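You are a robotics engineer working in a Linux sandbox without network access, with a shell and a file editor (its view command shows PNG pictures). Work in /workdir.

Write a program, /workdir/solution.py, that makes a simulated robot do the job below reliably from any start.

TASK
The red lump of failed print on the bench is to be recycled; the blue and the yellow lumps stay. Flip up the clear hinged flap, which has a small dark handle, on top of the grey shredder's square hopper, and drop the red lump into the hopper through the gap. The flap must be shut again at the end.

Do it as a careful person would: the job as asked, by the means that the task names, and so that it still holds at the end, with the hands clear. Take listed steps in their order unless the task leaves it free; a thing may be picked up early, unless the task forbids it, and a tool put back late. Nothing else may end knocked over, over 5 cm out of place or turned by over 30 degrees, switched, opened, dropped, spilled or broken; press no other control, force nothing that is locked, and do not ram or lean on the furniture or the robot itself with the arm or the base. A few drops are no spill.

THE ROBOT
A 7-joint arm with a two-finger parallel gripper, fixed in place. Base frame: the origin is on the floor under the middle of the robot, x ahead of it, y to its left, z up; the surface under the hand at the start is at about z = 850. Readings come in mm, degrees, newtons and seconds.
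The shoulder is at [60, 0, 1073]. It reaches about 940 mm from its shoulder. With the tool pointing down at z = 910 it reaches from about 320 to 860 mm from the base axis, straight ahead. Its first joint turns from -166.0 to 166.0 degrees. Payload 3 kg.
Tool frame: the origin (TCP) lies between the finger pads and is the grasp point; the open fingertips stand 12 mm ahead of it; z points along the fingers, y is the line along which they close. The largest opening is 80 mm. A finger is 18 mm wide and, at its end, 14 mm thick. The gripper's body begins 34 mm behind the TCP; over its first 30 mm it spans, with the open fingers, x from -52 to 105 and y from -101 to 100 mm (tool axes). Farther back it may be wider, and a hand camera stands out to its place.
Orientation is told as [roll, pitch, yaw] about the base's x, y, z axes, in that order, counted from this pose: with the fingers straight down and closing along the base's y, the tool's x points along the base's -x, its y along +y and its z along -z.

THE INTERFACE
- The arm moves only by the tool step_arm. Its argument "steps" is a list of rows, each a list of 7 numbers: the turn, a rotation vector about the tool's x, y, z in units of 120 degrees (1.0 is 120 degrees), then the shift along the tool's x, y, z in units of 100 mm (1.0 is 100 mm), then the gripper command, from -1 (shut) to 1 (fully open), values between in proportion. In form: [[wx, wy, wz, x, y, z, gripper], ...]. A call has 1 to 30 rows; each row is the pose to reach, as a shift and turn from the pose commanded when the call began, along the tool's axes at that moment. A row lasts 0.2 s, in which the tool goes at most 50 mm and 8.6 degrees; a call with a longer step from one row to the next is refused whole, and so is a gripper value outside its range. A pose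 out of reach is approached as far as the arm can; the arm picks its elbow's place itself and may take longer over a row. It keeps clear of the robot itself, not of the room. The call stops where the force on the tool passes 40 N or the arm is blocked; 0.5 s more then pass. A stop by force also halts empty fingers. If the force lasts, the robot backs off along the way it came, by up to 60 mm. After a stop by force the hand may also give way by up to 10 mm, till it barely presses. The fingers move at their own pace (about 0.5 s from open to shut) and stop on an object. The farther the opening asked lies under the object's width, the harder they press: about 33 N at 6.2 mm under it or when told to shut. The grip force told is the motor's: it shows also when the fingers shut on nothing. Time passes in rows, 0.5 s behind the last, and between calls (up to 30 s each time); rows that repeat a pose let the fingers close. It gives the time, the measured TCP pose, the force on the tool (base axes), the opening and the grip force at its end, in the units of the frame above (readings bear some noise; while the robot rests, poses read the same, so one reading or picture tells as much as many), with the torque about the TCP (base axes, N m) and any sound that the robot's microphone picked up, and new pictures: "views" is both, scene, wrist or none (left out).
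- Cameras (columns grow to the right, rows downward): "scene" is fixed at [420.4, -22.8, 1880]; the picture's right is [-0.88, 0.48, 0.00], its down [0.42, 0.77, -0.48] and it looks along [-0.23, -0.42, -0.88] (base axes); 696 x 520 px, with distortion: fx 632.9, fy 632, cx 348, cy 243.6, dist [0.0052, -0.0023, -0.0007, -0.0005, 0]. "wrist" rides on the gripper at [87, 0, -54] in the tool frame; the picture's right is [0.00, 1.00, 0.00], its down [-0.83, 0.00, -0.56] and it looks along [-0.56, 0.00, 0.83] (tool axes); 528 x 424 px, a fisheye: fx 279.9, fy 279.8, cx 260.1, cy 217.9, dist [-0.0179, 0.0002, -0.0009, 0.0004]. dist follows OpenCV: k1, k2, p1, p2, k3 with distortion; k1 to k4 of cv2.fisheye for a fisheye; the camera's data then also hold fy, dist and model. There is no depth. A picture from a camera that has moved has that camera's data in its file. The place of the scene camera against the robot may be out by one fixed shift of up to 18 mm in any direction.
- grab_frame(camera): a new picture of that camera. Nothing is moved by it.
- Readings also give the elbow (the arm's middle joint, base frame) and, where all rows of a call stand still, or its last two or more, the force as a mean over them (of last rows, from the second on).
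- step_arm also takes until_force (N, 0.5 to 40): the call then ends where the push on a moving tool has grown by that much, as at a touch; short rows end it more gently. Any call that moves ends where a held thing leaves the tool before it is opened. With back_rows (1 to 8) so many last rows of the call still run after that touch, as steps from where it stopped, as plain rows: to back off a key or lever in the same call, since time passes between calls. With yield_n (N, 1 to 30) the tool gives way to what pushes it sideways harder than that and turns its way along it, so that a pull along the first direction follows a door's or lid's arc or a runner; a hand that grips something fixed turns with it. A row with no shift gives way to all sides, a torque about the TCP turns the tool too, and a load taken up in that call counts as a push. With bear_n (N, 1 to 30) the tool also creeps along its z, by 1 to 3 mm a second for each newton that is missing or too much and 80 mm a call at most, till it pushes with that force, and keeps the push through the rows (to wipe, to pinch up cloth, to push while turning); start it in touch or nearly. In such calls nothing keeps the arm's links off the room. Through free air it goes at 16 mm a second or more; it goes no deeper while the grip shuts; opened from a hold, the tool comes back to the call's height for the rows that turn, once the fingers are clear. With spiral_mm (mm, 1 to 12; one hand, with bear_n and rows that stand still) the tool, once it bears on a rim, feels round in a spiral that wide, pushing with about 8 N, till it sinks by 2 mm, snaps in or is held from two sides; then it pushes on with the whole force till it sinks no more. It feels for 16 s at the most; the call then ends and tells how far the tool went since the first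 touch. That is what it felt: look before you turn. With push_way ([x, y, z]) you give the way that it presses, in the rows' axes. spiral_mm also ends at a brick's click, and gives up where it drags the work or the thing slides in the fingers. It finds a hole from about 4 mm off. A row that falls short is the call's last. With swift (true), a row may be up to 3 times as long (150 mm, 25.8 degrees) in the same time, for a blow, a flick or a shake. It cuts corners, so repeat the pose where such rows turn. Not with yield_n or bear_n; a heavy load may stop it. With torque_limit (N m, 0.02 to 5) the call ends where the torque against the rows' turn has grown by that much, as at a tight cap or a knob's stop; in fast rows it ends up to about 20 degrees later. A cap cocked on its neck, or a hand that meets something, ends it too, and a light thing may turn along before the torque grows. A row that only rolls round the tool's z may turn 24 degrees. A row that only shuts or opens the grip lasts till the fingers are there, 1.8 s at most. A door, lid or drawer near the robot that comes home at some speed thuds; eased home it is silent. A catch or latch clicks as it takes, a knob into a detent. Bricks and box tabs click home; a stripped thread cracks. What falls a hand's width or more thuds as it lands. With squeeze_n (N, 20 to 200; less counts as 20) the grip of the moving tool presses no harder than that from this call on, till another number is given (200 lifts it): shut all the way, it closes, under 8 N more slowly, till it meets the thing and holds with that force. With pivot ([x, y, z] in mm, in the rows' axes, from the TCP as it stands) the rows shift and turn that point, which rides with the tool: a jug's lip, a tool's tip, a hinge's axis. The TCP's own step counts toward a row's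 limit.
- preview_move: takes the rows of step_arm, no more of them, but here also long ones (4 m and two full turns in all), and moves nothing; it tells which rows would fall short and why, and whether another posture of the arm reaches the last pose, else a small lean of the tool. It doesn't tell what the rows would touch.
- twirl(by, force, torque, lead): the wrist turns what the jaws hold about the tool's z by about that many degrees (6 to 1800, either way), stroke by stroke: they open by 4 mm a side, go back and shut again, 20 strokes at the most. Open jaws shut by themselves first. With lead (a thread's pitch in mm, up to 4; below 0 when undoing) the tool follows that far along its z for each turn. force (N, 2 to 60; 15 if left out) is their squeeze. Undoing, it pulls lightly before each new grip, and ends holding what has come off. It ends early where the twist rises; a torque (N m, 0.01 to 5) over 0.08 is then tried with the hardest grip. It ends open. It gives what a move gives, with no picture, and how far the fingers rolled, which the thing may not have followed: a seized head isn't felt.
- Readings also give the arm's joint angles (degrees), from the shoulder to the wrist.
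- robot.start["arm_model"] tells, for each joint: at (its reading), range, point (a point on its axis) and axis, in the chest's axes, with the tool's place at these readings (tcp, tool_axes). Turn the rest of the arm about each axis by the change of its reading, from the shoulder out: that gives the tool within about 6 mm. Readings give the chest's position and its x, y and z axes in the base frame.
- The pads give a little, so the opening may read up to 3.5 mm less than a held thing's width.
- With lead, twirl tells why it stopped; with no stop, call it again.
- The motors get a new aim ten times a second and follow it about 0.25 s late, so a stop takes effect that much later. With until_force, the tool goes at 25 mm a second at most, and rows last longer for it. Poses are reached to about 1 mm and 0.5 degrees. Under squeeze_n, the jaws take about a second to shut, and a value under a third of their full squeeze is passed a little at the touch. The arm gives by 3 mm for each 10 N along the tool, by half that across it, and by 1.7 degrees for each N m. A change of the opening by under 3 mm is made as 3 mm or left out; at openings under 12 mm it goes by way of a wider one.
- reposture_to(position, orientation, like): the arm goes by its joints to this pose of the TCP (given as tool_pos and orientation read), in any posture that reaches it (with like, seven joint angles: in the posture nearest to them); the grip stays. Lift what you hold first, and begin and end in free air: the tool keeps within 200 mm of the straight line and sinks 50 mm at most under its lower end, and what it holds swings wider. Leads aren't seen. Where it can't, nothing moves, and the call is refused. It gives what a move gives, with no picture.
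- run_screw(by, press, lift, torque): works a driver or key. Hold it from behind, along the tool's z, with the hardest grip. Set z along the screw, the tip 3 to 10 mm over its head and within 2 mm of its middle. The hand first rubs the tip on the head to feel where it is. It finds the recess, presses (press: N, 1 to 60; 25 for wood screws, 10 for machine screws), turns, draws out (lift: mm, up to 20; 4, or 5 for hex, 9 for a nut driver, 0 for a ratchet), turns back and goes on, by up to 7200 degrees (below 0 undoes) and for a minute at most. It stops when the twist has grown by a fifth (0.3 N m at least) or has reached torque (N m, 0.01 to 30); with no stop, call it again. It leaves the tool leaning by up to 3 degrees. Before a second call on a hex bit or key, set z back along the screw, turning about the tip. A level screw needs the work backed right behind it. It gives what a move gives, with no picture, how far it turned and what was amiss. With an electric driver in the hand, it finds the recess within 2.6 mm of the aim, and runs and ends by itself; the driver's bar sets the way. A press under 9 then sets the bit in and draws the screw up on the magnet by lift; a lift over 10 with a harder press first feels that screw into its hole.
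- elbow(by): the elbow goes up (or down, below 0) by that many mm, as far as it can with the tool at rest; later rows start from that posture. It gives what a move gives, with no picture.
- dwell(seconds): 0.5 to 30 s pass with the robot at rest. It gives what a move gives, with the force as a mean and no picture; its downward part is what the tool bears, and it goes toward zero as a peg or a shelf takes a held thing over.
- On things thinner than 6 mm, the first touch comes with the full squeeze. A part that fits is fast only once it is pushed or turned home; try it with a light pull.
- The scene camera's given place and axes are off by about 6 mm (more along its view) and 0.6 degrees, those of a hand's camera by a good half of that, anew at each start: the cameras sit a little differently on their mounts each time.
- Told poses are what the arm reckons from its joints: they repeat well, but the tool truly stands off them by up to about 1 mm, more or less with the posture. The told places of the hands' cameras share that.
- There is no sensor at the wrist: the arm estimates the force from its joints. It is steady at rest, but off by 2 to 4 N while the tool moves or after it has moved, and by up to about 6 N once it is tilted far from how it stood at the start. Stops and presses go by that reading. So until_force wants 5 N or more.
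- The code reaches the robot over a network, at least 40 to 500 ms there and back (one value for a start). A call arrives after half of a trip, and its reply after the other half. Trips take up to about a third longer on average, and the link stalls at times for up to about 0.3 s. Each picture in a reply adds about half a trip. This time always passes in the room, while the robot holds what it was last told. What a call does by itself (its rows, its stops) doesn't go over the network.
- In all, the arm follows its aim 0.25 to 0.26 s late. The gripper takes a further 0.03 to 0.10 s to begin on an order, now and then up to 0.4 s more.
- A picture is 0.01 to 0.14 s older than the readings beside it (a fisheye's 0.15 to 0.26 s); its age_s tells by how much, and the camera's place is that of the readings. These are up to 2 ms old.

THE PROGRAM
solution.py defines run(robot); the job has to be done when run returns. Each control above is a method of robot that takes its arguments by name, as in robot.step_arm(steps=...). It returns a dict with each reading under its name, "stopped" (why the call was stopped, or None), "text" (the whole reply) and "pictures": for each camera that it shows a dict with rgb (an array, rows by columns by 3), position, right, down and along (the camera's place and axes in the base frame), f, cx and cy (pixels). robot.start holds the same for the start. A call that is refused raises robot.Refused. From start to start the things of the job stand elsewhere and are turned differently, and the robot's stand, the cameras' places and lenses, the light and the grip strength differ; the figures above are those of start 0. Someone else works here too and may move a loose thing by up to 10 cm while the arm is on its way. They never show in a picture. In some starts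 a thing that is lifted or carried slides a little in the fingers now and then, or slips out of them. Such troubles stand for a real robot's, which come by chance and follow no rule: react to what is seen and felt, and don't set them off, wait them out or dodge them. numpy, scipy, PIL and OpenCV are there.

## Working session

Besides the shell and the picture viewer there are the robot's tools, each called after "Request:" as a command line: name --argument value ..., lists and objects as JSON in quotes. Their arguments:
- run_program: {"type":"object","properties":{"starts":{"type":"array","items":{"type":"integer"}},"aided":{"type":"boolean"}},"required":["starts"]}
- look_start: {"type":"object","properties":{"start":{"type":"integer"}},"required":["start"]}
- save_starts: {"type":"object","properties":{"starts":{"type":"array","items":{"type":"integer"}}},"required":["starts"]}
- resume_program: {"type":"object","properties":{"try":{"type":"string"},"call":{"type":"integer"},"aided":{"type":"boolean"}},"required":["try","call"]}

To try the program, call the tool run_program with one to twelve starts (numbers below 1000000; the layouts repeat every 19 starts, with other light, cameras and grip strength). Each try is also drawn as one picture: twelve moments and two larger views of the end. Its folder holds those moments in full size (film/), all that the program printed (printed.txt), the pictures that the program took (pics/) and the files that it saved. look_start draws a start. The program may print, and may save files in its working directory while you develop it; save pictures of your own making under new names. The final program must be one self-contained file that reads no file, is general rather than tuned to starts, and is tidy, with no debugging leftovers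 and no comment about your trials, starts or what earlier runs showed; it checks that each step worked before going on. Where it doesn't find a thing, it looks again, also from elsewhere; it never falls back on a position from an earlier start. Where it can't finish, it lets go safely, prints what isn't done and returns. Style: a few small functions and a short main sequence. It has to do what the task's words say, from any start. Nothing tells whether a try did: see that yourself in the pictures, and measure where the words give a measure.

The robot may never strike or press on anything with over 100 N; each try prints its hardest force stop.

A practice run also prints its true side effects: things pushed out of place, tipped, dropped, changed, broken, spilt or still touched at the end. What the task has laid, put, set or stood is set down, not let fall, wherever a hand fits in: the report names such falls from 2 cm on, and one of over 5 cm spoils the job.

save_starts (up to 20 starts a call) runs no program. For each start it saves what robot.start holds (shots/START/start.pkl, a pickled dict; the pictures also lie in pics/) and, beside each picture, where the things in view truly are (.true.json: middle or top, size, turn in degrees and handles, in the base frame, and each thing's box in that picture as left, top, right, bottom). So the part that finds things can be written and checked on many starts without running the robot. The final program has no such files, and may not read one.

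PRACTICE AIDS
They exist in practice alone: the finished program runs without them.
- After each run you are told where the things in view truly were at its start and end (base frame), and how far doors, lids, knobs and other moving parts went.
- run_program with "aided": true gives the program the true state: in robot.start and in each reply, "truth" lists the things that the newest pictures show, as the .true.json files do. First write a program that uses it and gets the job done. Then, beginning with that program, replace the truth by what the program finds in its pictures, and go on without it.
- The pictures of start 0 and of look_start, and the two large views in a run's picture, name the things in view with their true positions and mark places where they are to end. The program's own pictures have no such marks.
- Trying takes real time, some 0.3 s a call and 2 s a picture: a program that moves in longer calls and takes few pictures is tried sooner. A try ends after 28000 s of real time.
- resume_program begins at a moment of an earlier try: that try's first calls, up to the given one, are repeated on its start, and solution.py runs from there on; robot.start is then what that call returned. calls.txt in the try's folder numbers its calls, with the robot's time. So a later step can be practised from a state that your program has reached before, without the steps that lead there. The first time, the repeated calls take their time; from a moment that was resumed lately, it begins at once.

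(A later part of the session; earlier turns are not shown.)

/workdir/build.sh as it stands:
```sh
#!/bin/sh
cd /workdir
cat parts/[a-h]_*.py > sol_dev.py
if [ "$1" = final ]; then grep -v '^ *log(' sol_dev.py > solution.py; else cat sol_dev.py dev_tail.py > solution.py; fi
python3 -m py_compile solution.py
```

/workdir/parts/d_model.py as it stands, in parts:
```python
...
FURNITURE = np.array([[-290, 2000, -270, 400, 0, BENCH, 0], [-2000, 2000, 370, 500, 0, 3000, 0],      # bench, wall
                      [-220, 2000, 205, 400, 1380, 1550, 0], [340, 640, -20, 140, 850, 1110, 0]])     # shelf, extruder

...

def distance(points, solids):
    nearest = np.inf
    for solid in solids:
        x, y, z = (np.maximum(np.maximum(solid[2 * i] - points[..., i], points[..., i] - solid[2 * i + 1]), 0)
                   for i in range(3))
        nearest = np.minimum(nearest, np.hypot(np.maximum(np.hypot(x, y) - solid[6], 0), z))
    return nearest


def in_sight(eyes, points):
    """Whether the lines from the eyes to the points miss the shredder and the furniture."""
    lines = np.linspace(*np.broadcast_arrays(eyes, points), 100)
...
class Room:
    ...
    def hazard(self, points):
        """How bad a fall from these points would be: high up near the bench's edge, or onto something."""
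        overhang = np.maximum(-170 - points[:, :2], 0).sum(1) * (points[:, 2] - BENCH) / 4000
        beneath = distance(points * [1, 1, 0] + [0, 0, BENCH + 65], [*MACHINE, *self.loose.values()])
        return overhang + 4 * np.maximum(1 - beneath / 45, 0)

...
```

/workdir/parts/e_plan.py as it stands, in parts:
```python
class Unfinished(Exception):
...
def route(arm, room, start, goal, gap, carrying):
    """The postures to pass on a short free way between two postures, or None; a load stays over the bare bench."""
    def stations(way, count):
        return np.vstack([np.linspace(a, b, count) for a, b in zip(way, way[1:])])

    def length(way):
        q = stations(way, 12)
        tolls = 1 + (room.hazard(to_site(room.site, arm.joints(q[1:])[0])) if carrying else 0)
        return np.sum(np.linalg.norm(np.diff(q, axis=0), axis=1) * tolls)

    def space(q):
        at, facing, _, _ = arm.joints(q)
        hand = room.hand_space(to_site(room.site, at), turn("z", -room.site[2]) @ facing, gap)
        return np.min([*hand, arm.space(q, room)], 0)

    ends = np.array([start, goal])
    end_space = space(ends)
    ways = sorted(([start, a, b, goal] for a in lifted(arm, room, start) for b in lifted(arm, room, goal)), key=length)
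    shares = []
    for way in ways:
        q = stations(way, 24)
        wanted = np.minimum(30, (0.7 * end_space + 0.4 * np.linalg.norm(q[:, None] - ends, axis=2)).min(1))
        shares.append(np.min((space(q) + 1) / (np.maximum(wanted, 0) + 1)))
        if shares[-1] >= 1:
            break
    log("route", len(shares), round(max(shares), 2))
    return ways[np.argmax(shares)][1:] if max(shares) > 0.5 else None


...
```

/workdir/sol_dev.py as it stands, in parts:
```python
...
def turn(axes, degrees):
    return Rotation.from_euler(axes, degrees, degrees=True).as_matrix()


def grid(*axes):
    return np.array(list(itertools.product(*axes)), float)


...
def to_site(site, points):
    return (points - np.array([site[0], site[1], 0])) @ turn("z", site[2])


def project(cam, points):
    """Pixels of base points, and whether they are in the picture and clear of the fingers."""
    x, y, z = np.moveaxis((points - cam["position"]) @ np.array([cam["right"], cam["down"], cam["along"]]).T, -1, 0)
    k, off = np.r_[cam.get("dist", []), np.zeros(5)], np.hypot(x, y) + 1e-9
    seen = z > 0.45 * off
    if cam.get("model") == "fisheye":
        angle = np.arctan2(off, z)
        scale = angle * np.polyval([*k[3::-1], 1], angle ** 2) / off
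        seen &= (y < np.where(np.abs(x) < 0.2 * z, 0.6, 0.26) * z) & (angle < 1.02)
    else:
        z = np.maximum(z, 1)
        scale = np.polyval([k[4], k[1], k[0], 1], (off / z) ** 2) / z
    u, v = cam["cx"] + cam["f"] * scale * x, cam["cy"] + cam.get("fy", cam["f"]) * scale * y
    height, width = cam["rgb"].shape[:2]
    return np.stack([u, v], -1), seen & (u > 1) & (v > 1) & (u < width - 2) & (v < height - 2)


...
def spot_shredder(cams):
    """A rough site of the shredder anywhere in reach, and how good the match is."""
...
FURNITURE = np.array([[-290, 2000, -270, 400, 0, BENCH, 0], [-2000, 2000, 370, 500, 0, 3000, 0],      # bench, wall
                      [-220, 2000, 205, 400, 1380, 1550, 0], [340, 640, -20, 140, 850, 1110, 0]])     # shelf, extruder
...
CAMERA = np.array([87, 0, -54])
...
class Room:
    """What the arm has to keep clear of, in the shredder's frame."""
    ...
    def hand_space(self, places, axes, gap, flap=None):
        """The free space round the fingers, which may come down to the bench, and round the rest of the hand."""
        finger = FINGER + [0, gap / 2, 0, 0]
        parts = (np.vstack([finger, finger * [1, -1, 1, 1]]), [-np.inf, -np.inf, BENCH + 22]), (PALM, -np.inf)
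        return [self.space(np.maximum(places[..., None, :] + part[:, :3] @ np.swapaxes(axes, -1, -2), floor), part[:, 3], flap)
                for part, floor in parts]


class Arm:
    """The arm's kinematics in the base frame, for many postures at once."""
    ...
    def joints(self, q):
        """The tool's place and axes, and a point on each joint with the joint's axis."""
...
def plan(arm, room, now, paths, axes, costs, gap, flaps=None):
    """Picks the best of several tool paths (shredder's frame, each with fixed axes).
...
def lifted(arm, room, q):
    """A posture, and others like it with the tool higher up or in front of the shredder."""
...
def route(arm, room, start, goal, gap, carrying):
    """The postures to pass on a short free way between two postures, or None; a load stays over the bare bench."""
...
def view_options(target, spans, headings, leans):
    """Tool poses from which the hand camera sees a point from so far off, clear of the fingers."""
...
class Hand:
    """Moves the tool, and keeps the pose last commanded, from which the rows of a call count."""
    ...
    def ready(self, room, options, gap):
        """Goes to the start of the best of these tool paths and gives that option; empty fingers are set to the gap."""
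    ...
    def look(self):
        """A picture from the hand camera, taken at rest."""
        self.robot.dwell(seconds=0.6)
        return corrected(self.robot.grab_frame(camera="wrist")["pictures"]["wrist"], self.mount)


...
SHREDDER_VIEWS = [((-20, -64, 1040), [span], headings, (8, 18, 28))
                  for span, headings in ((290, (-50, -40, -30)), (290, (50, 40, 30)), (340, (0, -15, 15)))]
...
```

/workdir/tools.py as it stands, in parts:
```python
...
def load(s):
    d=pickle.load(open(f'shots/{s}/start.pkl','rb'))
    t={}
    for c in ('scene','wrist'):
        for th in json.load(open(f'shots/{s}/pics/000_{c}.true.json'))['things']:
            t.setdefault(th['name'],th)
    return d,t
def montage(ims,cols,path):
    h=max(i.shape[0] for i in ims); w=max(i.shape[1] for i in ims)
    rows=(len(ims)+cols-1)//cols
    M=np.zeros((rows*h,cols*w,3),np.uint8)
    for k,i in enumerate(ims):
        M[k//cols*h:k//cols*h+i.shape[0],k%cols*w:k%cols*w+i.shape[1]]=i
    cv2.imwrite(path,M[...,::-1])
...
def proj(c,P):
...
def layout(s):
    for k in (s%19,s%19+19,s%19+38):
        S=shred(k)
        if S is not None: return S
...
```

View /workdir/pics/shelf.png

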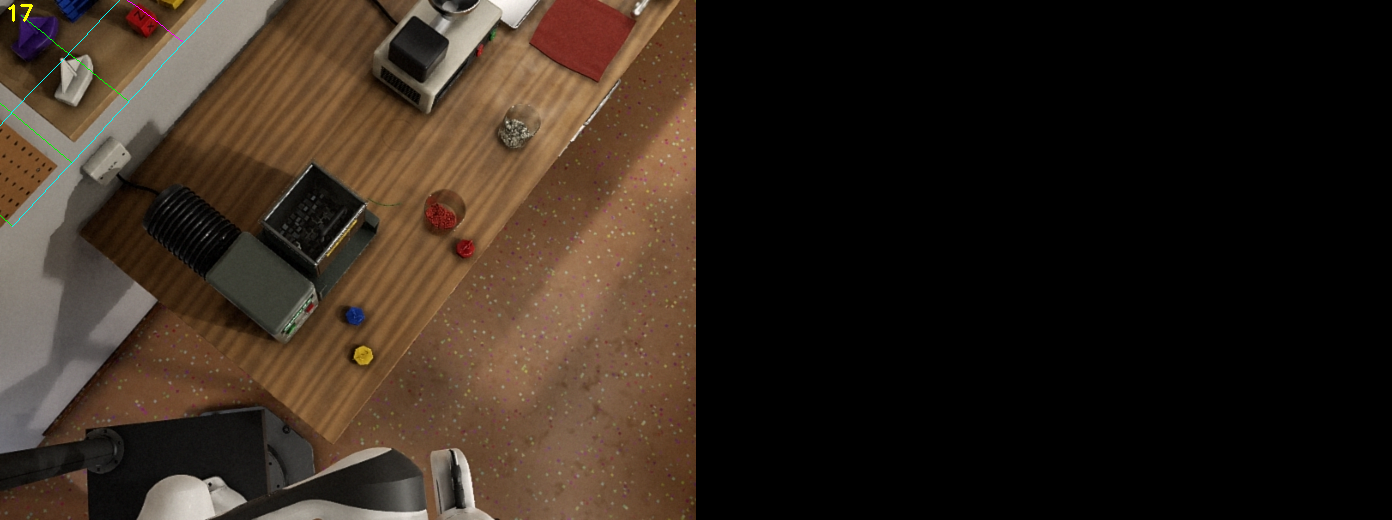

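```bash
cd /workdir && python3 - <<'EOF'
def sub(p, a, b):
    s = open(p).read(); assert s.count(a) == 1, (p, a, s.count(a)); open(p, 'w').write(s.replace(a, b))
sub('parts/d_model.py', '[-220, 2000, 205, 400, 1380, 1550, 0]', '[-185, 2000, 212, 400, 1380, 1550, 0]')
sub('parts/d_model.py', '''def distance(points, solids):
    nearest = np.inf
    for solid in solids:
        x, y, z = (np.maximum(np.maximum(solid[2 * i] - points[..., i], points[..., i] - solid[2 * i + 1]), 0)
                   for i in range(3))
        nearest = np.minimum(nearest, np.hypot(np.maximum(np.hypot(x, y) - solid[6], 0), z))
    return nearest
''', '''def distance(points, solids):
    """How far the points are from the nearest solid; below 0 inside it."""
    def both(a, b):
        return np.where((a > 0) & (b > 0), np.sqrt(a * a + b * b), np.maximum(a, b))

    nearest = np.inf
    for solid in solids:
        x, y, z = (np.maximum(solid[2 * i] - points[..., i], points[..., i] - solid[2 * i + 1]) for i in range(3))
        nearest = np.minimum(nearest, both(both(x, y) - solid[6], z))
    return nearest
''')
sub('parts/d_model.py', 'np.maximum(1 - beneath / 45, 0)', 'np.clip(1 - beneath / 45, 0, 1)')
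sub('parts/e_plan.py', '''    end_space = space(ends)
''', '''    end_space = space(ends)
    lack = max(10 - end_space[0], 0)  # a tight start may be left, if the space only grows
''')
sub('parts/e_plan.py', '''        wanted = np.minimum(30, (0.7 * end_space + 0.4 * np.linalg.norm(q[:, None] - ends, axis=2)).min(1))
        shares.append(np.min((space(q) + 1) / (np.maximum(wanted, 0) + 1)))
''', '''        gone = np.linalg.norm(q[:, None] - ends, axis=2)
        wanted = np.minimum(30, (0.7 * (end_space + [lack, 0]) + 0.4 * gone).min(1))
        shares.append(np.min((space(q) + np.maximum(lack - 0.4 * gone[:, 0], 0)) / wanted))
''')
EOF
./build.sh; sed -n 45,90p parts/e_plan.py
```

```text
    return best[1:]


def lifted(arm, room, q):
    """A posture, and others like it with the tool higher up or in front of the shredder."""
    at, facing, _, _ = arm.joints(q[None])
    x, y, z = to_site(room.site, at[0])
    spots = grid({x, np.clip(x, -100, 100)}, (y, -60, -160, -220), {z, *np.maximum(z, [1030, 1180, 1300])})
    postures, ok = arm.solve(np.tile(q, (len(spots), 1)), to_base(room.site, spots), facing, 20)
    return [q, *postures[ok]]


def route(arm, room, start, goal, gap, carrying):
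    """The postures to pass on a short free way between two postures, or None; a load stays over the bare bench."""
    def stations(way, count):
        return np.vstack([np.linspace(a, b, count) for a, b in zip(way, way[1:])])

    def length(way):
        q = stations(way, 12)
        tolls = 1 + (room.hazard(to_site(room.site, arm.joints(q[1:])[0])) if carrying else 0)
        return np.sum(np.linalg.norm(np.diff(q, axis=0), axis=1) * tolls)

    def space(q):
        at, facing, _, _ = arm.joints(q)
        hand = room.hand_space(to_site(room.site, at), turn("z", -room.site[2]) @ facing, gap)
        return np.min([*hand, arm.space(q, room)], 0)

    ends = np.array([start, goal])
    end_space = space(ends)
    lack = max(10 - end_space[0], 0)  # a tight start may be left, if the space only grows
    ways = sorted(([start, a, b, goal] for a in lifted(arm, room, start) for b in lifted(arm, room, goal)), key=length)
    shares = []
    for way in ways:
        q = stations(way, 24)
        gone = np.linalg.norm(q[:, None] - ends, axis=2)
        wanted = np.minimum(30, (0.7 * (end_space + [lack, 0]) + 0.4 * gone).min(1))
        shares.append(np.min((space(q) + np.maximum(lack - 0.4 * gone[:, 0], 0)) / wanted))
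        if shares[-1] >= 1:
            break
    log("route", len(shares), round(max(shares), 2))
    return ways[np.argmax(shares)][1:] if max(shares) > 0.5 else None


def tool_axes(heading, lean, side_lean=0):
    """Tool axes in the shredder's frame.
```

Request:
save_starts --starts '[74,93,112,131,150,169,188,207,226,245,62,81,100,119,138,157,176,195,214,233]'

```text
shots/74: start.pkl, pics/000_scene.true.json, pics/000_wrist.true.json
shots/93: start.pkl, pics/000_scene.true.json, pics/000_wrist.true.json
shots/112: start.pkl, pics/000_scene.true.json, pics/000_wrist.true.json
shots/131: start.pkl, pics/000_scene.true.json, pics/000_wrist.true.json
shots/150: start.pkl, pics/000_scene.true.json, pics/000_wrist.true.json
shots/169: start.pkl, pics/000_scene.true.json, pics/000_wrist.true.json
shots/188: start.pkl, pics/000_scene.true.json, pics/000_wrist.true.json
shots/207: start.pkl, pics/000_scene.true.json, pics/000_wrist.true.json
shots/226: start.pkl, pics/000_scene.true.json, pics/000_wrist.true.json
shots/245: start.pkl, pics/000_scene.true.json, pics/000_wrist.true.json
shots/62: start.pkl, pics/000_scene.true.json, pics/000_wrist.true.json
shots/81: start.pkl, pics/000_scene.true.json, pics/000_wrist.true.json
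shots/100: start.pkl, pics/000_scene.true.json, pics/000_wrist.true.json
shots/119: start.pkl, pics/000_scene.true.json, pics/000_wrist.true.json
shots/138: start.pkl, pics/000_scene.true.json, pics/000_wrist.true.json
shots/157: start.pkl, pics/000_scene.true.json, pics/000_wrist.true.json
shots/176: start.pkl, pics/000_scene.true.json, pics/000_wrist.true.json
shots/195: start.pkl, pics/000_scene.true.json, pics/000_wrist.true.json
shots/214: start.pkl, pics/000_scene.true.json, pics/000_wrist.true.json
shots/233: start.pkl, pics/000_scene.true.json, pics/000_wrist.true.json
```

Request:
save_starts --starts '[57,76,95,114,133,67,86,105,124,143,61,80,99,118,137,72,91,110,129,148]'

```text
shots/57: start.pkl, pics/000_scene.true.json, pics/000_wrist.true.json
shots/76: start.pkl, pics/000_scene.true.json, pics/000_wrist.true.json
shots/95: start.pkl, pics/000_scene.true.json, pics/000_wrist.true.json
shots/114: start.pkl, pics/000_scene.true.json, pics/000_wrist.true.json
shots/133: start.pkl, pics/000_scene.true.json, pics/000_wrist.true.json
shots/67: start.pkl, pics/000_scene.true.json, pics/000_wrist.true.json
shots/86: start.pkl, pics/000_scene.true.json, pics/000_wrist.true.json
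shots/105: start.pkl, pics/000_scene.true.json, pics/000_wrist.true.json
shots/124: start.pkl, pics/000_scene.true.json, pics/000_wrist.true.json
shots/143: start.pkl, pics/000_scene.true.json, pics/000_wrist.true.json
shots/61: start.pkl, pics/000_scene.true.json, pics/000_wrist.true.json
shots/80: start.pkl, pics/000_scene.true.json, pics/000_wrist.true.json
shots/99: start.pkl, pics/000_scene.true.json, pics/000_wrist.true.json
shots/118: start.pkl, pics/000_scene.true.json, pics/000_wrist.true.json
shots/137: start.pkl, pics/000_scene.true.json, pics/000_wrist.true.json
shots/72: start.pkl, pics/000_scene.true.json, pics/000_wrist.true.json
shots/91: start.pkl, pics/000_scene.true.json, pics/000_wrist.true.json
shots/110: start.pkl, pics/000_scene.true.json, pics/000_wrist.true.json
shots/129: start.pkl, pics/000_scene.true.json, pics/000_wrist.true.json
shots/148: start.pkl, pics/000_scene.true.json, pics/000_wrist.true.json
```

Request:
save_starts --starts '[58,59,60,63,64,65,66,68,69,70,71,73,75,77,78,79,82,83,84,85]'

```text
shots/58: start.pkl, pics/000_scene.true.json, pics/000_wrist.true.json
shots/59: start.pkl, pics/000_scene.true.json, pics/000_wrist.true.json
shots/60: start.pkl, pics/000_scene.true.json, pics/000_wrist.true.json
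shots/63: start.pkl, pics/000_scene.true.json, pics/000_wrist.true.json
shots/64: start.pkl, pics/000_scene.true.json, pics/000_wrist.true.json
shots/65: start.pkl, pics/000_scene.true.json, pics/000_wrist.true.json
shots/66: start.pkl, pics/000_scene.true.json, pics/000_wrist.true.json
shots/68: start.pkl, pics/000_scene.true.json, pics/000_wrist.true.json
shots/69: start.pkl, pics/000_scene.true.json, pics/000_wrist.true.json
shots/70: start.pkl, pics/000_scene.true.json, pics/000_wrist.true.json
shots/71: start.pkl, pics/000_scene.true.json, pics/000_wrist.true.json
shots/73: start.pkl, pics/000_scene.true.json, pics/000_wrist.true.json
shots/75: start.pkl, pics/000_scene.true.json, pics/000_wrist.true.json
shots/77: start.pkl, pics/000_scene.true.json, pics/000_wrist.true.json
shots/78: start.pkl, pics/000_scene.true.json, pics/000_wrist.true.json
shots/79: start.pkl, pics/000_scene.true.json, pics/000_wrist.true.json
shots/82: start.pkl, pics/000_scene.true.json, pics/000_wrist.true.json
shots/83: start.pkl, pics/000_scene.true.json, pics/000_wrist.true.json
shots/84: start.pkl, pics/000_scene.true.json, pics/000_wrist.true.json
shots/85: start.pkl, pics/000_scene.true.json, pics/000_wrist.true.json
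```

```bash
cd /workdir && sed -i 's/lack = max(10 - end_space\[0\], 0)/lack = max(3 - end_space[0], 0)/' parts/e_plan.py && ./build.sh && cat > t_first.py <<'EOF'
from tools import *
import sol_dev as D, glob, sys, os, time
from multiprocessing import Pool
np.set_printoptions(suppress=True,precision=0,linewidth=200)
def one(s):
    routes=[]; D.log=lambda *a: routes.append(a[2])
    d,t=load(s); S=layout(s); arm=D.Arm(d); q=np.array(d['joint angles'])
    site,match=D.spot_shredder(list(d['pictures'].values()))
    err=site-S; err[2]=(err[2]+180)%360-180
    rough=D.Room(site,unseen=[*D.FURNITURE[0,:5],D.BENCH+90,0]); true=D.Room(S)
    paths,axes,costs=D.view_options(*D.SHREDDER_VIEWS[0]); w=None
    try:
        for k in range(6):
            i,g=D.plan(arm,rough,q,paths,axes,costs,80); w=D.route(arm,rough,q,g,80,False)
            if w: break
            costs[i]=np.inf
    except D.Unfinished as e: pass
    if not w: return True,'%d (%d) FAIL match %.2f err %s %s'%(s,s%19,match,err,routes)
    ww=[q,*w]; qq=np.vstack([np.linspace(a,b,40) for a,b in zip(ww,ww[1:])]); at,f,_,_=arm.joints(qq); a=D.to_site(S,at)
    sp=np.min([*true.hand_space(a,D.turn('z',-S[2])@f,80),arm.space(qq,true)],0)
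    odd=match<0.72 or np.abs(err[:2]).max()>22 or abs(err[2])>7 or sp.min()<30 or routes[-1]<1 or a[:,2].min()<1150
    return odd,'%d (%d) match %.2f err %s routes %s start %.0f min %.0f zmin %.0f q0 %s'%(s,s%19,match,err,routes,sp[0],sp.min(),a[:,2].min(),q)
if __name__=='__main__':
    jobs=[int(x) for x in sys.argv[1:]] or sorted(int(p.split('/')[1]) for p in glob.glob('shots/*'))
    with Pool(os.cpu_count()) as p:
        res=p.map(one,jobs)
    for odd,r in res:
        if odd: print(r)
    print(len(res),'starts')
EOF
OMP_NUM_THREADS=1 timeout 570 python3 t_first.py
```

```text
5 (5) match 0.81 err [4. 4. 2.] routes [np.float64(1.16)] start 35 min 32 zmin 1029 q0 [  44.   77.  145.  108.  -50.  134. -185.]
10 (10) match 0.72 err [-4. 11. -1.] routes [np.float64(3.14)] start 102 min 94 zmin 1250 q0 [ 33. -26.   4. 104.   2. 101.  36.]
24 (5) FAIL match 0.83 err [24.  3.  2.] [np.float64(-3.44), np.float64(-3.44), np.float64(-3.05), np.float64(-3.1), np.float64(-3.44)]
43 (5) match 0.83 err [ -5. -23.  -4.] routes [np.float64(2.76)] start 83 min 83 zmin 1189 q0 [  46.   52.  121.   83.  -50.  118. -209.]
55 (17) FAIL match 0.72 err [-2. 19.  2.] [np.float64(0.06), np.float64(0.06), np.float64(0.06), np.float64(0.06), np.float64(0.06), np.float64(0.06)]
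60 (3) match 0.82 err [  1. -27.  -2.] routes [np.float64(1.72)] start 52 min 52 zmin 1250 q0 [  1. -35.   4. 109.   2. 106.   5.]
62 (5) match 0.85 err [16. -4.  1.] routes [np.float64(2.24)] start 67 min 67 zmin 1149 q0 [  47.   47.  118.   82.  -46.  116. -209.]
68 (11) match 0.70 err [  2. -16.   0.] routes [np.float64(3.64)] start 125 min 109 zmin 1250 q0 [ 57. -22.   5.  96.   2. 107.  62.]
71 (14) match 0.72 err [-1. -0. -2.] routes [np.float64(2.71)] start 125 min 81 zmin 1250 q0 [ 28.  -8.   0.  86.   0. 102.  28.]
105 (10) match 0.80 err [ 8. -5. -4.] routes [np.float64(1.43)] start -32 min -32 zmin 1250 q0 [ 53. -31.  34. 111.  17.  95.  84.]
245 (17) match 0.79 err [-7. -9. -2.] routes [np.float64(1.11)] start 35 min 25 zmin 1250 q0 [140. -23. -31.  93. -12. 107. 108.]
606 (17) FAIL match 0.75 err [-7. -2. -1.] [np.float64(0.23), np.float64(0.23), np.float64(0.23), np.float64(0.23), np.float64(0.23), np.float64(0.23)]
118 starts
```

```bash
cd /workdir && cat > t_dbg3.py <<'EOF'
from tools import *
import sol_dev as D, sys
np.set_printoptions(suppress=True,precision=0,linewidth=220)
D.log=lambda *a: None
for s in map(int,sys.argv[1:]):
    d,t=load(s); S=layout(s); arm=D.Arm(d); q=np.array(d['joint angles'])
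    site,match=D.spot_shredder(list(d['pictures'].values()))
    room=D.Room(site,unseen=[*D.FURNITURE[0,:5],D.BENCH+90,0])
    i,g=D.plan(arm,room,q,*D.view_options(*D.SHREDDER_VIEWS[0]),80)
    at,f,pts,sp=arm.joints(q[None])
    print(s,'q',q,'goal',g,'tcp',at,'elbow',pts[0,3],'wrist',pts[0,5], 'n lifted', len(D.lifted(arm,room,q)))
    for a in D.lifted(arm,room,q)[1:]+[g]:
        qq=np.linspace(q,a,24); at,f,_,_=arm.joints(qq); p=D.to_site(site,at)
        h=room.hand_space(p,D.turn('z',-site[2])@f,80)
        print('  to',p[-1],'len %.0f'%np.linalg.norm(a-q),'hand',np.minimum(*h)[[0,1,2,4,8,12,16,23]],'arm',arm.space(qq,room)[[0,1,2,4,8,12,16,23]])
EOF
python3 t_dbg3.py 24 55 606 105
```

```text
24 q [ 48. -43.  52. 105.  34. 103. 100.] goal [89. 32.  2. 46. -9. 99. 71.] tcp [[-226.  343. 1285.]] elbow [-108.  -90. 1338.] wrist [-212.  256. 1492.] n lifted 6
  to [ -41. -585. 1300.] len 4 hand [43. 43. 43. 43. 43. 43. 43. 43.] arm [-2. -2. -2. -2. -2. -2. -2. -2.]
  to [ -41. -585. 1285.] len 0 hand [43. 43. 43. 43. 43. 43. 43. 43.] arm [-2. -2. -2. -2. -2. -2. -2. -2.]
  to [ -41. -160. 1285.] len 120 hand [ 43.  47.  51.  64. 105. 164. 240. 161.] arm [ -2.   3.   9. -11. -71.  -7.  79. 127.]
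  to [ -41. -220. 1300.] len 103 hand [ 43.  48.  54.  67. 106. 152. 211. 206.] arm [ -2.   5.   9. -12. -56. -22.  48. 128.]
  to [ -41. -220. 1285.] len 99 hand [ 43.  48.  55.  69. 110. 158. 216. 195.] arm [ -2.   6.   7. -14. -55. -17.  51. 131.]
  to [ -46. -109. 1250.] len 126 hand [ 43.  40.  42.  55. 122. 222. 279. 119.] arm [ -2.  -7.  -9. -33. -28.  53.  74.  75.]
55 q [ 57. -18.  31. 104.  10.  92.  88.] goal [ 55. -11.  -0. 106.   4.  78. -32.] tcp [[  12.  464. 1285.]] elbow [   6.   -4. 1395.] wrist [   8.  376. 1492.] n lifted 17
  to [-270.  165. 1285.] len 0 hand [-2. -2. -2. -2. -2. -2. -2. -2.] arm [25. 25. 25. 25. 25. 25. 25. 25.]
  to [-270.  165. 1300.] len 4 hand [-2. -2. -2. -2. -2. -2. -2. -2.] arm [25. 25. 25. 25. 25. 26. 26. 26.]
  to [-270.  -60. 1285.] len 44 hand [ -2.  -2.  -3.   8.  45.  84. 123. 192.] arm [25. 26. 28. 31. 39. 48. 60. 85.]
  to [-270.  -60. 1300.] len 43 hand [ -2.  -2.  -3.   8.  45.  83. 123. 192.] arm [25. 26. 28. 31. 39. 49. 61. 85.]
  to [-270. -160. 1285.] len 59 hand [ -2.  -4.  -2.  22.  78. 137. 195. 211.] arm [ 25.  28.  32.  39.  56.  75.  96. 137.]
  to [-270. -160. 1300.] len 57 hand [ -2.  -4.  -2.  22.  77. 136. 194. 226.] arm [ 25.  28.  32.  39.  56.  75.  97. 138.]
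  to [-270. -220. 1285.] len 67 hand [ -2.  -6.   1.  31.  99. 170. 216. 223.] arm [ 25.  30.  35.  45.  69.  94. 121. 168.]
  to [-270. -220. 1300.] len 65 hand [ -2.  -6.   0.  30.  98. 168. 226. 233.] arm [ 25.  30.  35.  45.  69.  94. 121. 166.]
  to [-100.  165. 1285.] len 43 hand [ -2.  -8. -15. -25. -41. -42. -41. -32.] arm [ 25.  31.  32.  19.  -3. -14. -13.  -5.]
  to [-100.  165. 1300.] len 47 hand [ -2.  -8. -14. -25. -43. -44. -43. -32.] arm [ 25.  31.  32.  19.  -4. -16. -15.  -5.]
  to [-100.  -60. 1285.] len 37 hand [ -2.  -9. -17.  -4.  32.  70. 112. 141.] arm [ 25.  33.  39.  41.  65.  97.  98. 106.]
  to [-100.  -60. 1300.] len 37 hand [ -2.  -9. -17.  -4.  32.  70. 110. 155.] arm [ 25.  33.  39.  41.  65.  96.  98. 106.]
  to [-100. -160. 1285.] len 50 hand [ -2. -11. -10.  11.  63. 119. 153. 161.] arm [ 25.  35.  42.  51.  95. 101. 105. 117.]
  to [-100. -160. 1300.] len 50 hand [ -2. -11. -10.  11.  62. 119. 163. 174.] arm [ 25.  35.  42.  51.  95. 101. 105. 117.]
  to [-100. -220. 1285.] len 58 hand [ -2. -13.  -7.  19.  81. 147. 152. 196.] arm [ 25.  36.  43.  57. 100. 103. 109. 125.]
  to [-100. -220. 1300.] len 58 hand [ -2. -13.  -7.  19.  81. 146. 162. 207.] arm [ 25.  36.  43.  57. 100. 103. 109. 126.]
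  to [ -59.  -97. 1250.] len 125 hand [ -2.  -9. -14.  -8.  25.  69. 121. 115.] arm [ 25.  35.  40.  47.  84. 104. 109. 120.]
606 q [ 95. -12.   2.  92.   0. 100.  97.] goal [ 66. -16. -10. 111.   1.  77. -27.] tcp [[   1.  467. 1338.]] elbow [  56.   17. 1399.] wrist [  12.  379. 1545.] n lifted 9
  to [-100.  169. 1338.] len 42 hand [ -2.  -9. -17. -29. -45. -48. -47. -43.] arm [ 42.  35.  28.  15.  -6. -11. -10.  -7.]
  to [-100.  -60. 1338.] len 39 hand [ -2. -12. -18. -11.  25.  65. 107. 186.] arm [ 42.  38.  36.  38.  62. 101. 132. 140.]
  to [-100. -160. 1338.] len 51 hand [ -2. -12. -17.   4.  56. 113. 174. 209.] arm [ 42.  39.  38.  47.  92. 143. 150. 166.]
  to [-100. -220. 1338.] len 59 hand [ -2. -12. -14.  12.  74. 142. 205. 236.] arm [ 42.  39.  39.  53. 110. 148. 159. 178.]
  to [-266.  169. 1338.] len 0 hand [-2. -2. -2. -2. -2. -2. -2. -2.] arm [42. 42. 42. 42. 42. 42. 42. 42.]
  to [-266.  -60. 1338.] len 41 hand [ -2.  -3.  -1.   5.  42.  82. 121. 189.] arm [ 42.  46.  51.  58.  72.  87. 100. 130.]
  to [-266. -160. 1338.] len 55 hand [ -2.  -4.  -3.  19.  76. 135. 193. 241.] arm [ 42.  47.  55.  65.  89. 111. 137. 166.]
  to [-266. -220. 1338.] len 63 hand [ -2.  -5.  -2.  28.  97. 167. 236. 243.] arm [ 42.  48.  56.  70.  99. 129. 162. 161.]
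  to [ -59.  -97. 1250.] len 131 hand [ -2. -11. -17. -19.  15.  60. 115. 115.] arm [ 42.  36.  33.  37.  73. 117. 132. 136.]
105 q [ 53. -31.  34. 111.  17.  95.  84.] goal [ 57.  -5.  24. 100.   2.  77.  -1.] tcp [[ -18.  410. 1284.]] elbow [ -39.  -54. 1380.] wrist [ -27.  323. 1491.] n lifted 17
  to [-270. -106. 1284.] len 0 hand [142. 142. 142. 142. 142. 142. 142. 142.] arm [-32. -32. -32. -32. -32. -32. -32. -32.]
  to [-270. -106. 1300.] len 4 hand [142. 142. 142. 142. 142. 142. 142. 142.] arm [-32. -32. -32. -32. -32. -32. -31. -31.]
  to [-270.  -60. 1284.] len 13 hand [142. 143. 143. 144. 146. 148. 150. 154.] arm [-32. -33. -33. -33. -33. -33. -32. -29.]
  to [-270.  -60. 1300.] len 15 hand [142. 143. 143. 144. 146. 147. 150. 154.] arm [-32. -33. -33. -33. -33. -32. -31. -28.]
  to [-270. -160. 1284.] len 13 hand [142. 142. 142. 142. 141. 141. 141. 141.] arm [-32. -32. -32. -31. -28. -26. -22. -16.]
  to [-270. -160. 1300.] len 12 hand [142. 142. 142. 142. 141. 141. 141. 141.] arm [-32. -32. -31. -30. -28. -25. -21. -14.]
  to [-270. -220. 1284.] len 25 hand [142. 142. 142. 142. 143. 144. 146. 136.] arm [-32. -31. -30. -28. -22. -14.  -5.  10.]
  to [-270. -220. 1300.] len 24 hand [142. 142. 142. 143. 144. 144. 146. 136.] arm [-32. -31. -30. -27. -21. -13.  -4.  11.]
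  to [-100. -106. 1284.] len 35 hand [142. 149. 156. 170. 199. 181. 164. 143.] arm [-32. -28. -22. -11.  15.  43.  71.  83.]
  to [-100. -106. 1300.] len 37 hand [142. 149. 156. 170. 198. 188. 174. 158.] arm [-32. -28. -22. -11.  15.  43.  72.  84.]
  to [-100.  -60. 1284.] len 47 hand [142. 149. 156. 170. 199. 180. 163. 141.] arm [-32. -28. -23. -11.  17.  47.  79.  88.]
  to [-100.  -60. 1300.] len 51 hand [142. 149. 156. 170. 199. 188. 174. 156.] arm [-32. -28. -23. -11.  16.  47.  79.  90.]
  to [-100. -160. 1284.] len 27 hand [142. 149. 156. 171. 199. 185. 173. 160.] arm [-32. -27. -21. -10.  15.  42.  69.  86.]
  to [-100. -160. 1300.] len 29 hand [142. 149. 156. 170. 199. 192. 182. 174.] arm [-32. -27. -22. -10.  15.  42.  69.  86.]
  to [-100. -220. 1284.] len 27 hand [142. 150. 157. 172. 203. 193. 189. 194.] arm [-32. -26. -20.  -7.  19.  46.  72.  94.]
  to [-100. -220. 1300.] len 28 hand [142. 150. 157. 172. 202. 200. 197. 206.] arm [-32. -26. -20.  -7.  19.  46.  73.  94.]
  to [ -59.  -97. 1250.] len 93 hand [142. 154. 165. 187. 201. 181. 158. 115.] arm [-32. -26. -19.  -4.  26.  57.  88.  91.]
```

```bash
cd /workdir && python3 - <<'EOF'
from tools import *
ims=[]
for s in (24,105,55):
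    d,t=load(s); ims+= [d['pictures']['scene']['rgb'], d['pictures']['wrist']['rgb']]
montage([cv2.resize(i,(560,420)) for i in ims],2,'pics/tight.png')
EOF
```

```text
(no output)
```

View /workdir/pics/tight.png

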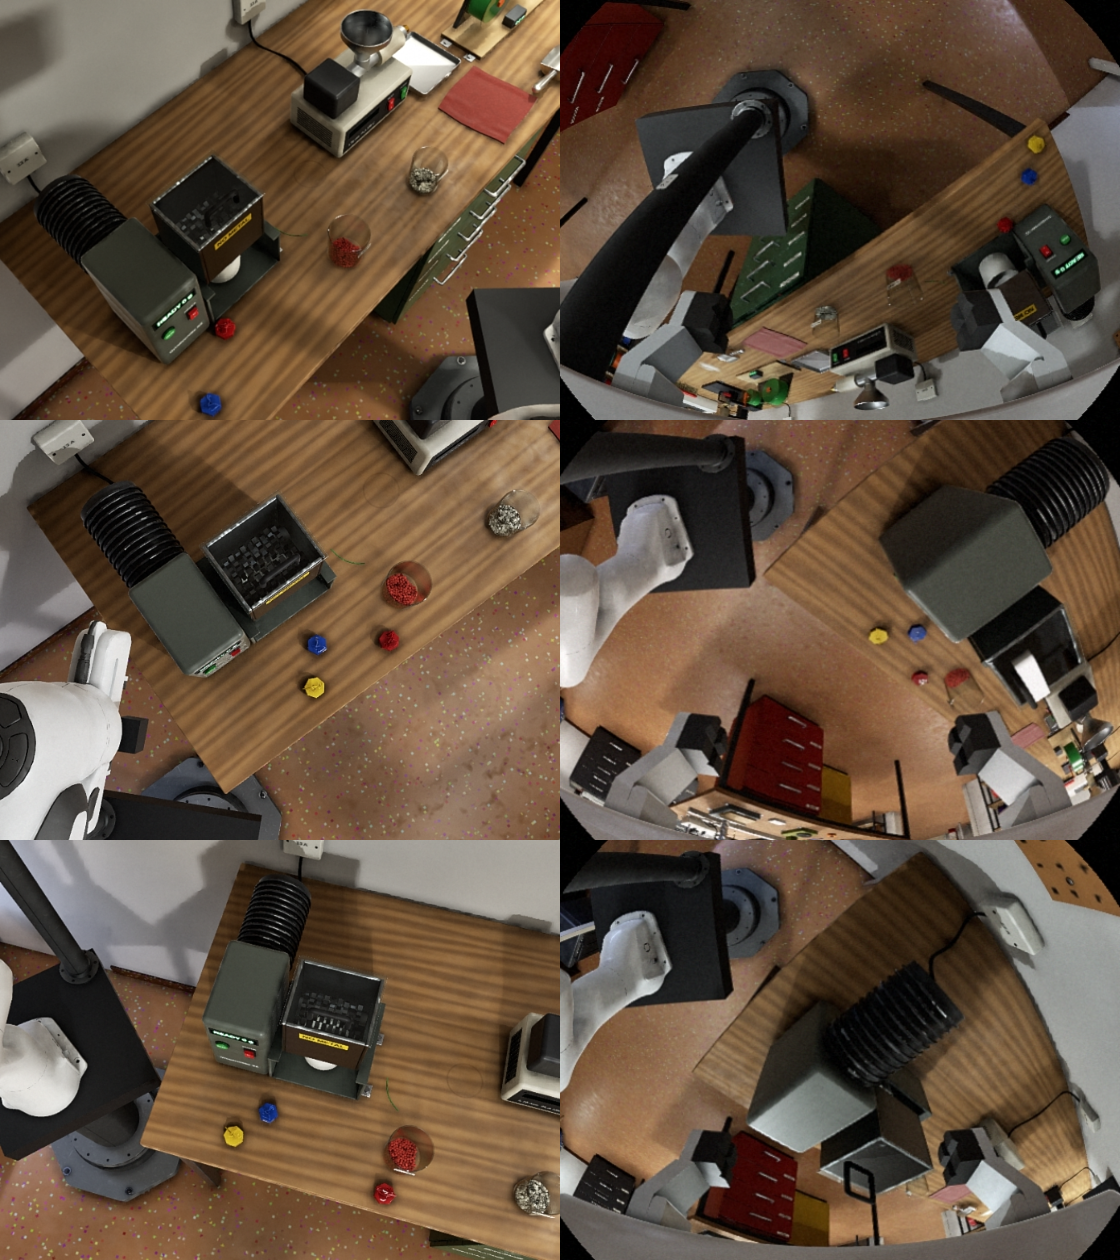

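```bash
cd /workdir && cat > t_pole.py <<'EOF'
from tools import *
import sol_dev as D, glob
ims=[]
for s in [24,105,55,606,5,43,62,245,0,4,15,19]:
    d,t=load(s); c=d['pictures']['wrist']; im=c['rgb'].copy()
    for (x,y),col in (((-160,175),(0,255,0)),((-160,-175),(255,0,255))):
        for z in (740,900,1100):
            a=np.linspace(0,2*np.pi,30); px=proj(c,np.c_[x+25*np.cos(a),y+25*np.sin(a),0*a+z]); cv2.polylines(im,[px.astype(np.int32)],False,col,1)
    cv2.putText(im,'%d cam %s'%(s,np.round(d['pictures']['scene']['position'][:2])),(5,415),0,0.6,(255,255,0),2); ims.append(cv2.resize(im,(396,318)))
montage(ims,4,'pics/pole.png')
EOF
python3 t_pole.py
```

```text
(no output)
```

View /workdir/pics/pole.png

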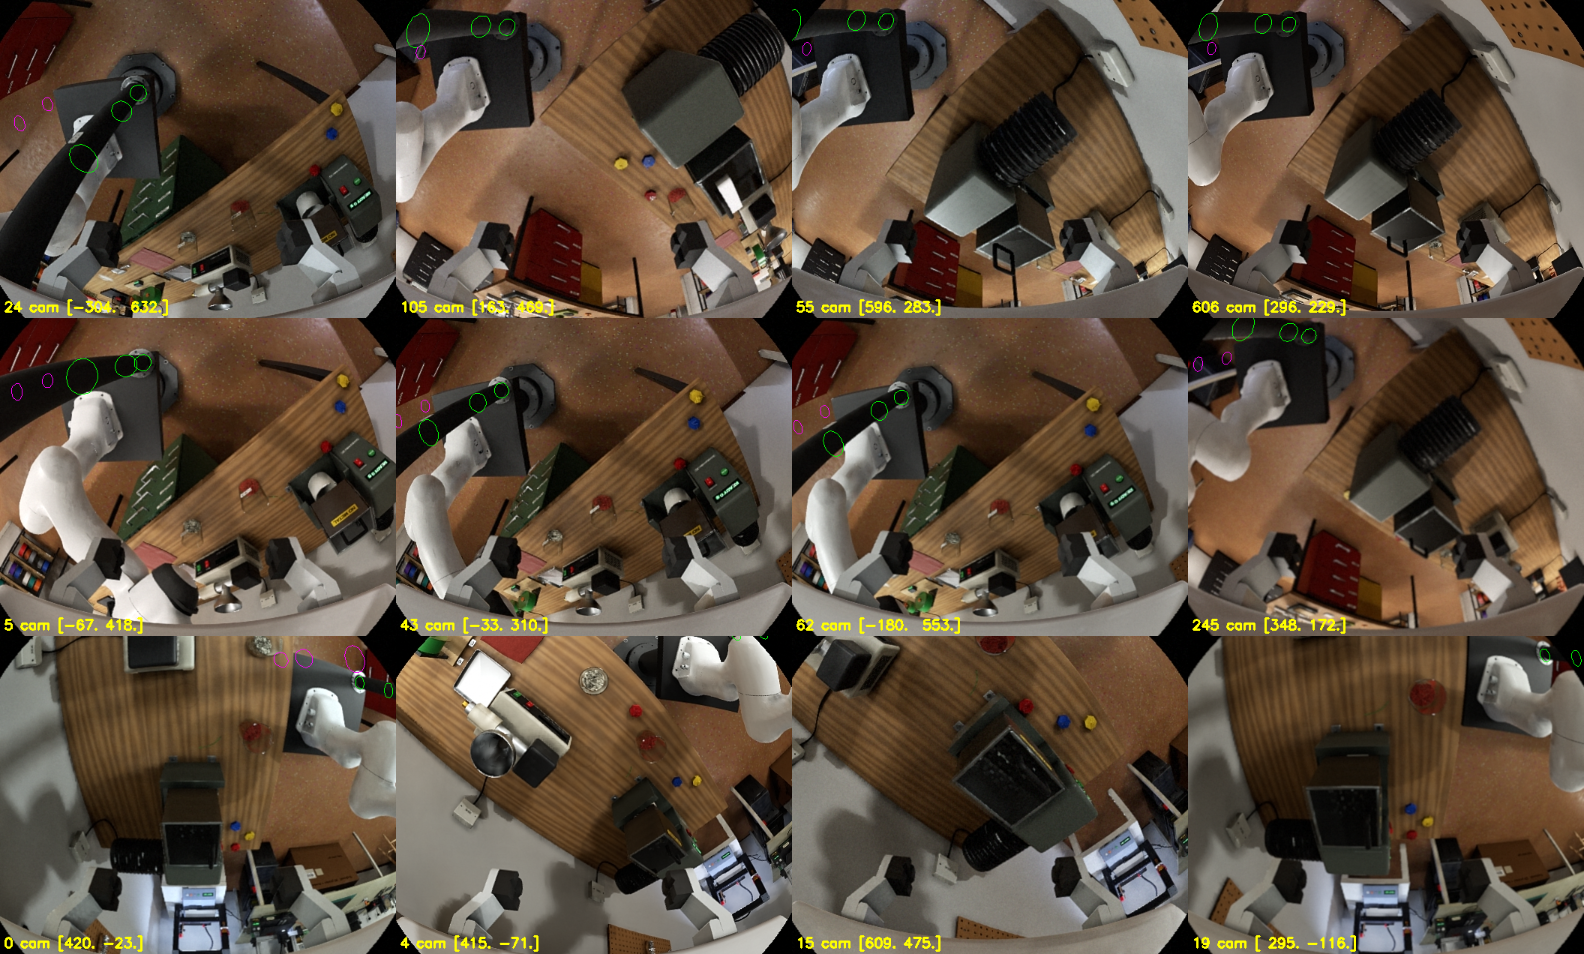

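```bash
cd /workdir && cat > t_pole2.py <<'EOF'
from tools import *
import sol_dev as D, glob, pickle
cams=[]
for s in sorted(int(p.split('/')[1]) for p in glob.glob('shots/*')):
    d,t=load(s)
    for n,c in d['pictures'].items(): cams.append(('%d%s'%(s,n[0]),c))
for f in glob.glob('runs/*/calls.pkl'):
    try: calls=pickle.load(open(f,'rb'))
    except Exception: continue
    for call in calls:
        r=call[-1]
        if isinstance(r,dict):
            for n,c in (r.get('pictures') or {}).items(): cams.append((f[5:18]+n[0],c))
zs=np.arange(900,1900,50.); P=np.c_[0*zs-160,0*zs+175,zs]; best=[]
for name,c in cams:
    d=(P-c['position'])@np.array([c['right'],c['down'],c['along']]).T
    px=proj(c,P); h,w=c['rgb'].shape[:2]
    ok=(d[:,2]>0.3*np.hypot(d[:,0],d[:,1]))&(px[:,0]>0)&(px[:,0]<w)&(px[:,1]>0)&(px[:,1]<h*(0.85 if c['model']=='fisheye' else 1))
    if ok.any(): best.append((zs[ok].max(),name,c))
best.sort(key=lambda b:-b[0]); print([(b[0],b[1]) for b in best[:12]])
ims=[]
for z,name,c in best[:6]:
    im=c['rgb'].copy()
    for zz,p in zip(zs[::2],proj(c,P[::2])):
        if zz<=z and np.abs(p).max()<2000: cv2.putText(im,'%d'%zz,tuple(p.astype(int)),0,0.4,(0,255,0),1)
    cv2.putText(im,name,(5,415),0,0.6,(255,255,0),2); ims.append(cv2.resize(im,(528,400)))
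montage(ims,3,'pics/pole.png')
EOF
python3 t_pole2.py
```

```text
[(np.float64(1250.0), '24w'), (np.float64(1250.0), '119w'), (np.float64(1200.0), '5w'), (np.float64(1200.0), '17s'), (np.float64(1200.0), '62w'), (np.float64(1200.0), '214w'), (np.float64(1200.0), '245w'), (np.float64(1200.0), '015_start808/w'), (np.float64(1200.0), '014_start37/cw'), (np.float64(1150.0), '25s'), (np.float64(1150.0), '28s'), (np.float64(1150.0), '43w')]
```

View /workdir/pics/pole.png

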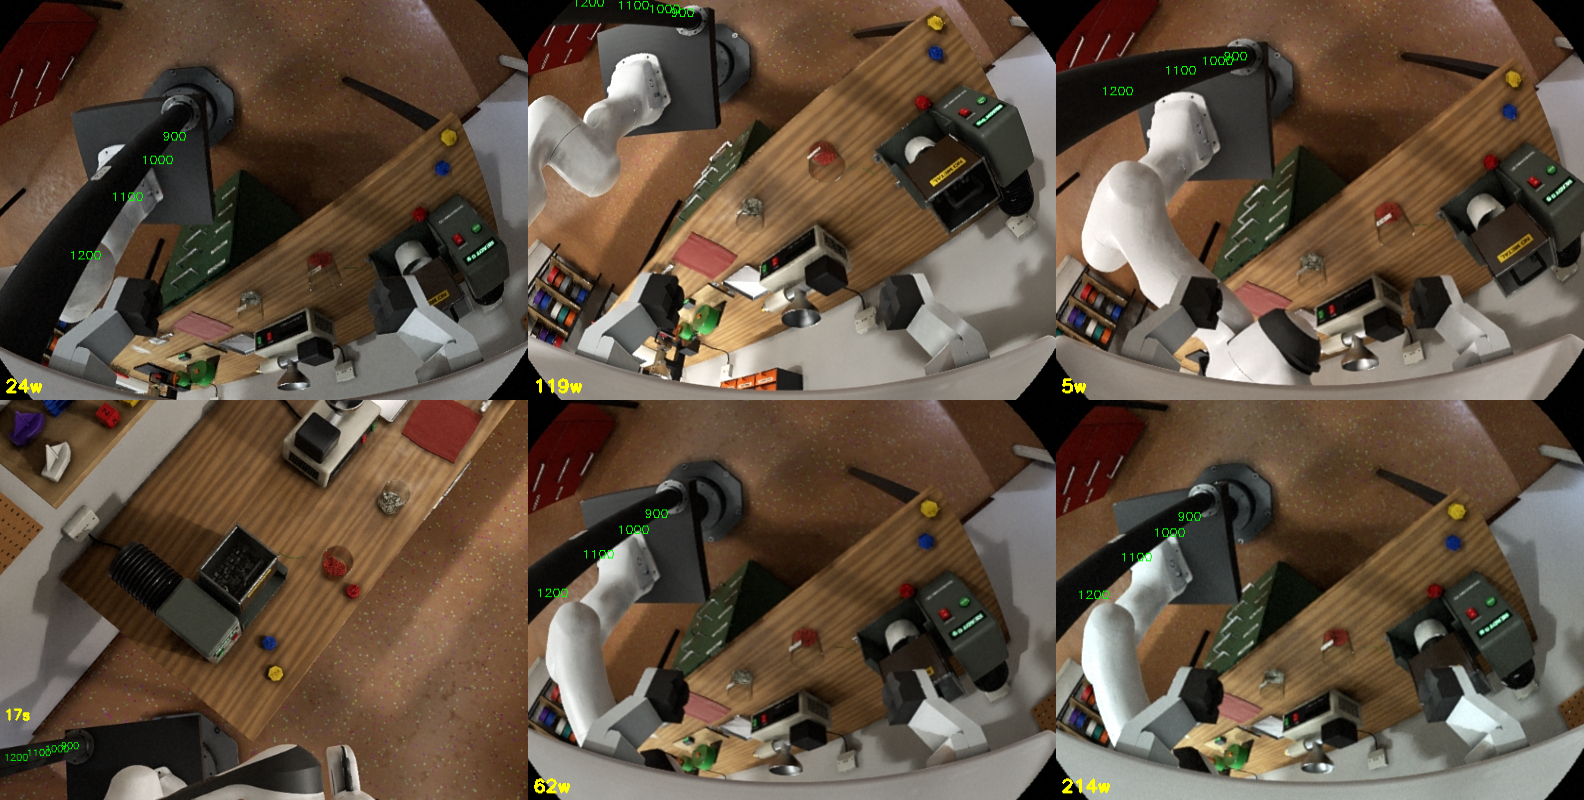

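```bash
cd /workdir && cat > exp_mast.py <<'EOF'
def run(robot):
    hand, room = Hand(robot), Room(np.array([450, 300, -90.0]))
    target = to_site(room.site, np.array([-160, 175, 1500.0]))
    paths, axes = [], []
    for eye in grid((200, 300, 400), (-100, 100, 300, 450, 550), (1350, 1500, 1600)):
        eye = to_site(room.site, eye)
        d = (target - eye) / np.linalg.norm(target - eye)
        for roll in range(0, 360, 30):
            R = Rotation.align_vectors([d], [[-0.5, 0, 0.866]])[0].as_matrix() @ Rotation.from_rotvec(np.radians(roll) * np.array([-0.5, 0, 0.866])).as_matrix()
            paths.append([eye - R @ CAMERA]); axes.append(R)
    hand.ready(room, (np.array(paths), np.array(axes), np.zeros(len(axes))), 80)
    hand.look()
    print(hand.q, hand.at)
EOF
cat sol_dev.py exp_mast.py dev_tail.py > solution.py
```

```text
(no output)
```

Request:
run_program --starts '[6]' --aided true

```text
start 6: the program ran to its end; ended at 7 s after 5 calls; force stops 0; side effects: none; picture: runs/020_start6/film.png
truly, at the start (base frame, mm): failed print middle [276.0, 221.0, 863.0], turned -24.0 degrees; shredder hopper top [450.0, 300.0, 1015.0], turned -90.0 degrees; shredder lid middle [446.0, 300.0, 1101.0], turned to -0.0 degrees (shut 0.0, open 100.0); plastic shredder power switch middle [365.0, 422.0, 975.0], turned to 7.0 degrees (shut -7.0, open 7.0); front shredder rotor middle [424.0, 300.0, 995.0], turned to 0.0 degrees (shut 0.0, open 360.0); plastic shredder run button middle [367.0, 472.0, 980.0], slid to -0.0 (shut 0.0, open 3.0); rear shredder rotor middle [476.0, 300.0, 995.0], turned to 0.0 degrees (shut 0.0, open 360.0)
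truly, at the end (base frame, mm): shredder hopper top [450.0, 300.0, 1015.0], turned -90.0 degrees
truly, parts that move: shredder lid turns from 0 (shut) to 100 (open) degrees: -0 at the start, -0 to -0 on the way, -0 at the end; plastic shredder power switch turns from -7 (shut) to 7 (open) degrees: 7 at the start, 7 to 7 on the way, 7 at the end; front shredder rotor turns from 0 (shut) to 360 (open) degrees: 0 at the start, 0 to 0 on the way, 0 at the end; plastic shredder run button slides from 0 (shut) to 3 (open) mm: -0 at the start, -0 to -0 on the way, -0 at the end; rear shredder rotor turns from 0 (shut) to 360 (open) degrees: 0 at the start, 0 to 0 on the way, 0 at the end
[ 56.6 -33.8 -23.3 117.5  99.  150.1  69.5] [ 130.4  147.7 1541.6]
```

```bash
cd /workdir && ./build.sh && python3 - <<'EOF'
from tools import *
c=pickle.load(open('runs/020_start6/calls.pkl','rb'))[-1][2]['pictures']['wrist']
im=cv2.resize(c['rgb'],None,fx=1.6,fy=1.6)
zs=np.arange(1100,2000,100.)
for z,p in zip(zs,proj(c,np.c_[0*zs-160,0*zs+175,zs])):
    p=(p*1.6).astype(int); cv2.circle(im,tuple(p),2,(0,255,0),-1); cv2.putText(im,'%d'%z,tuple(p+[5,0]),0,0.45,(0,255,0),1)
cv2.imwrite('pics/pole.png',im[...,::-1])
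EOF
```

```text
(no output)
```

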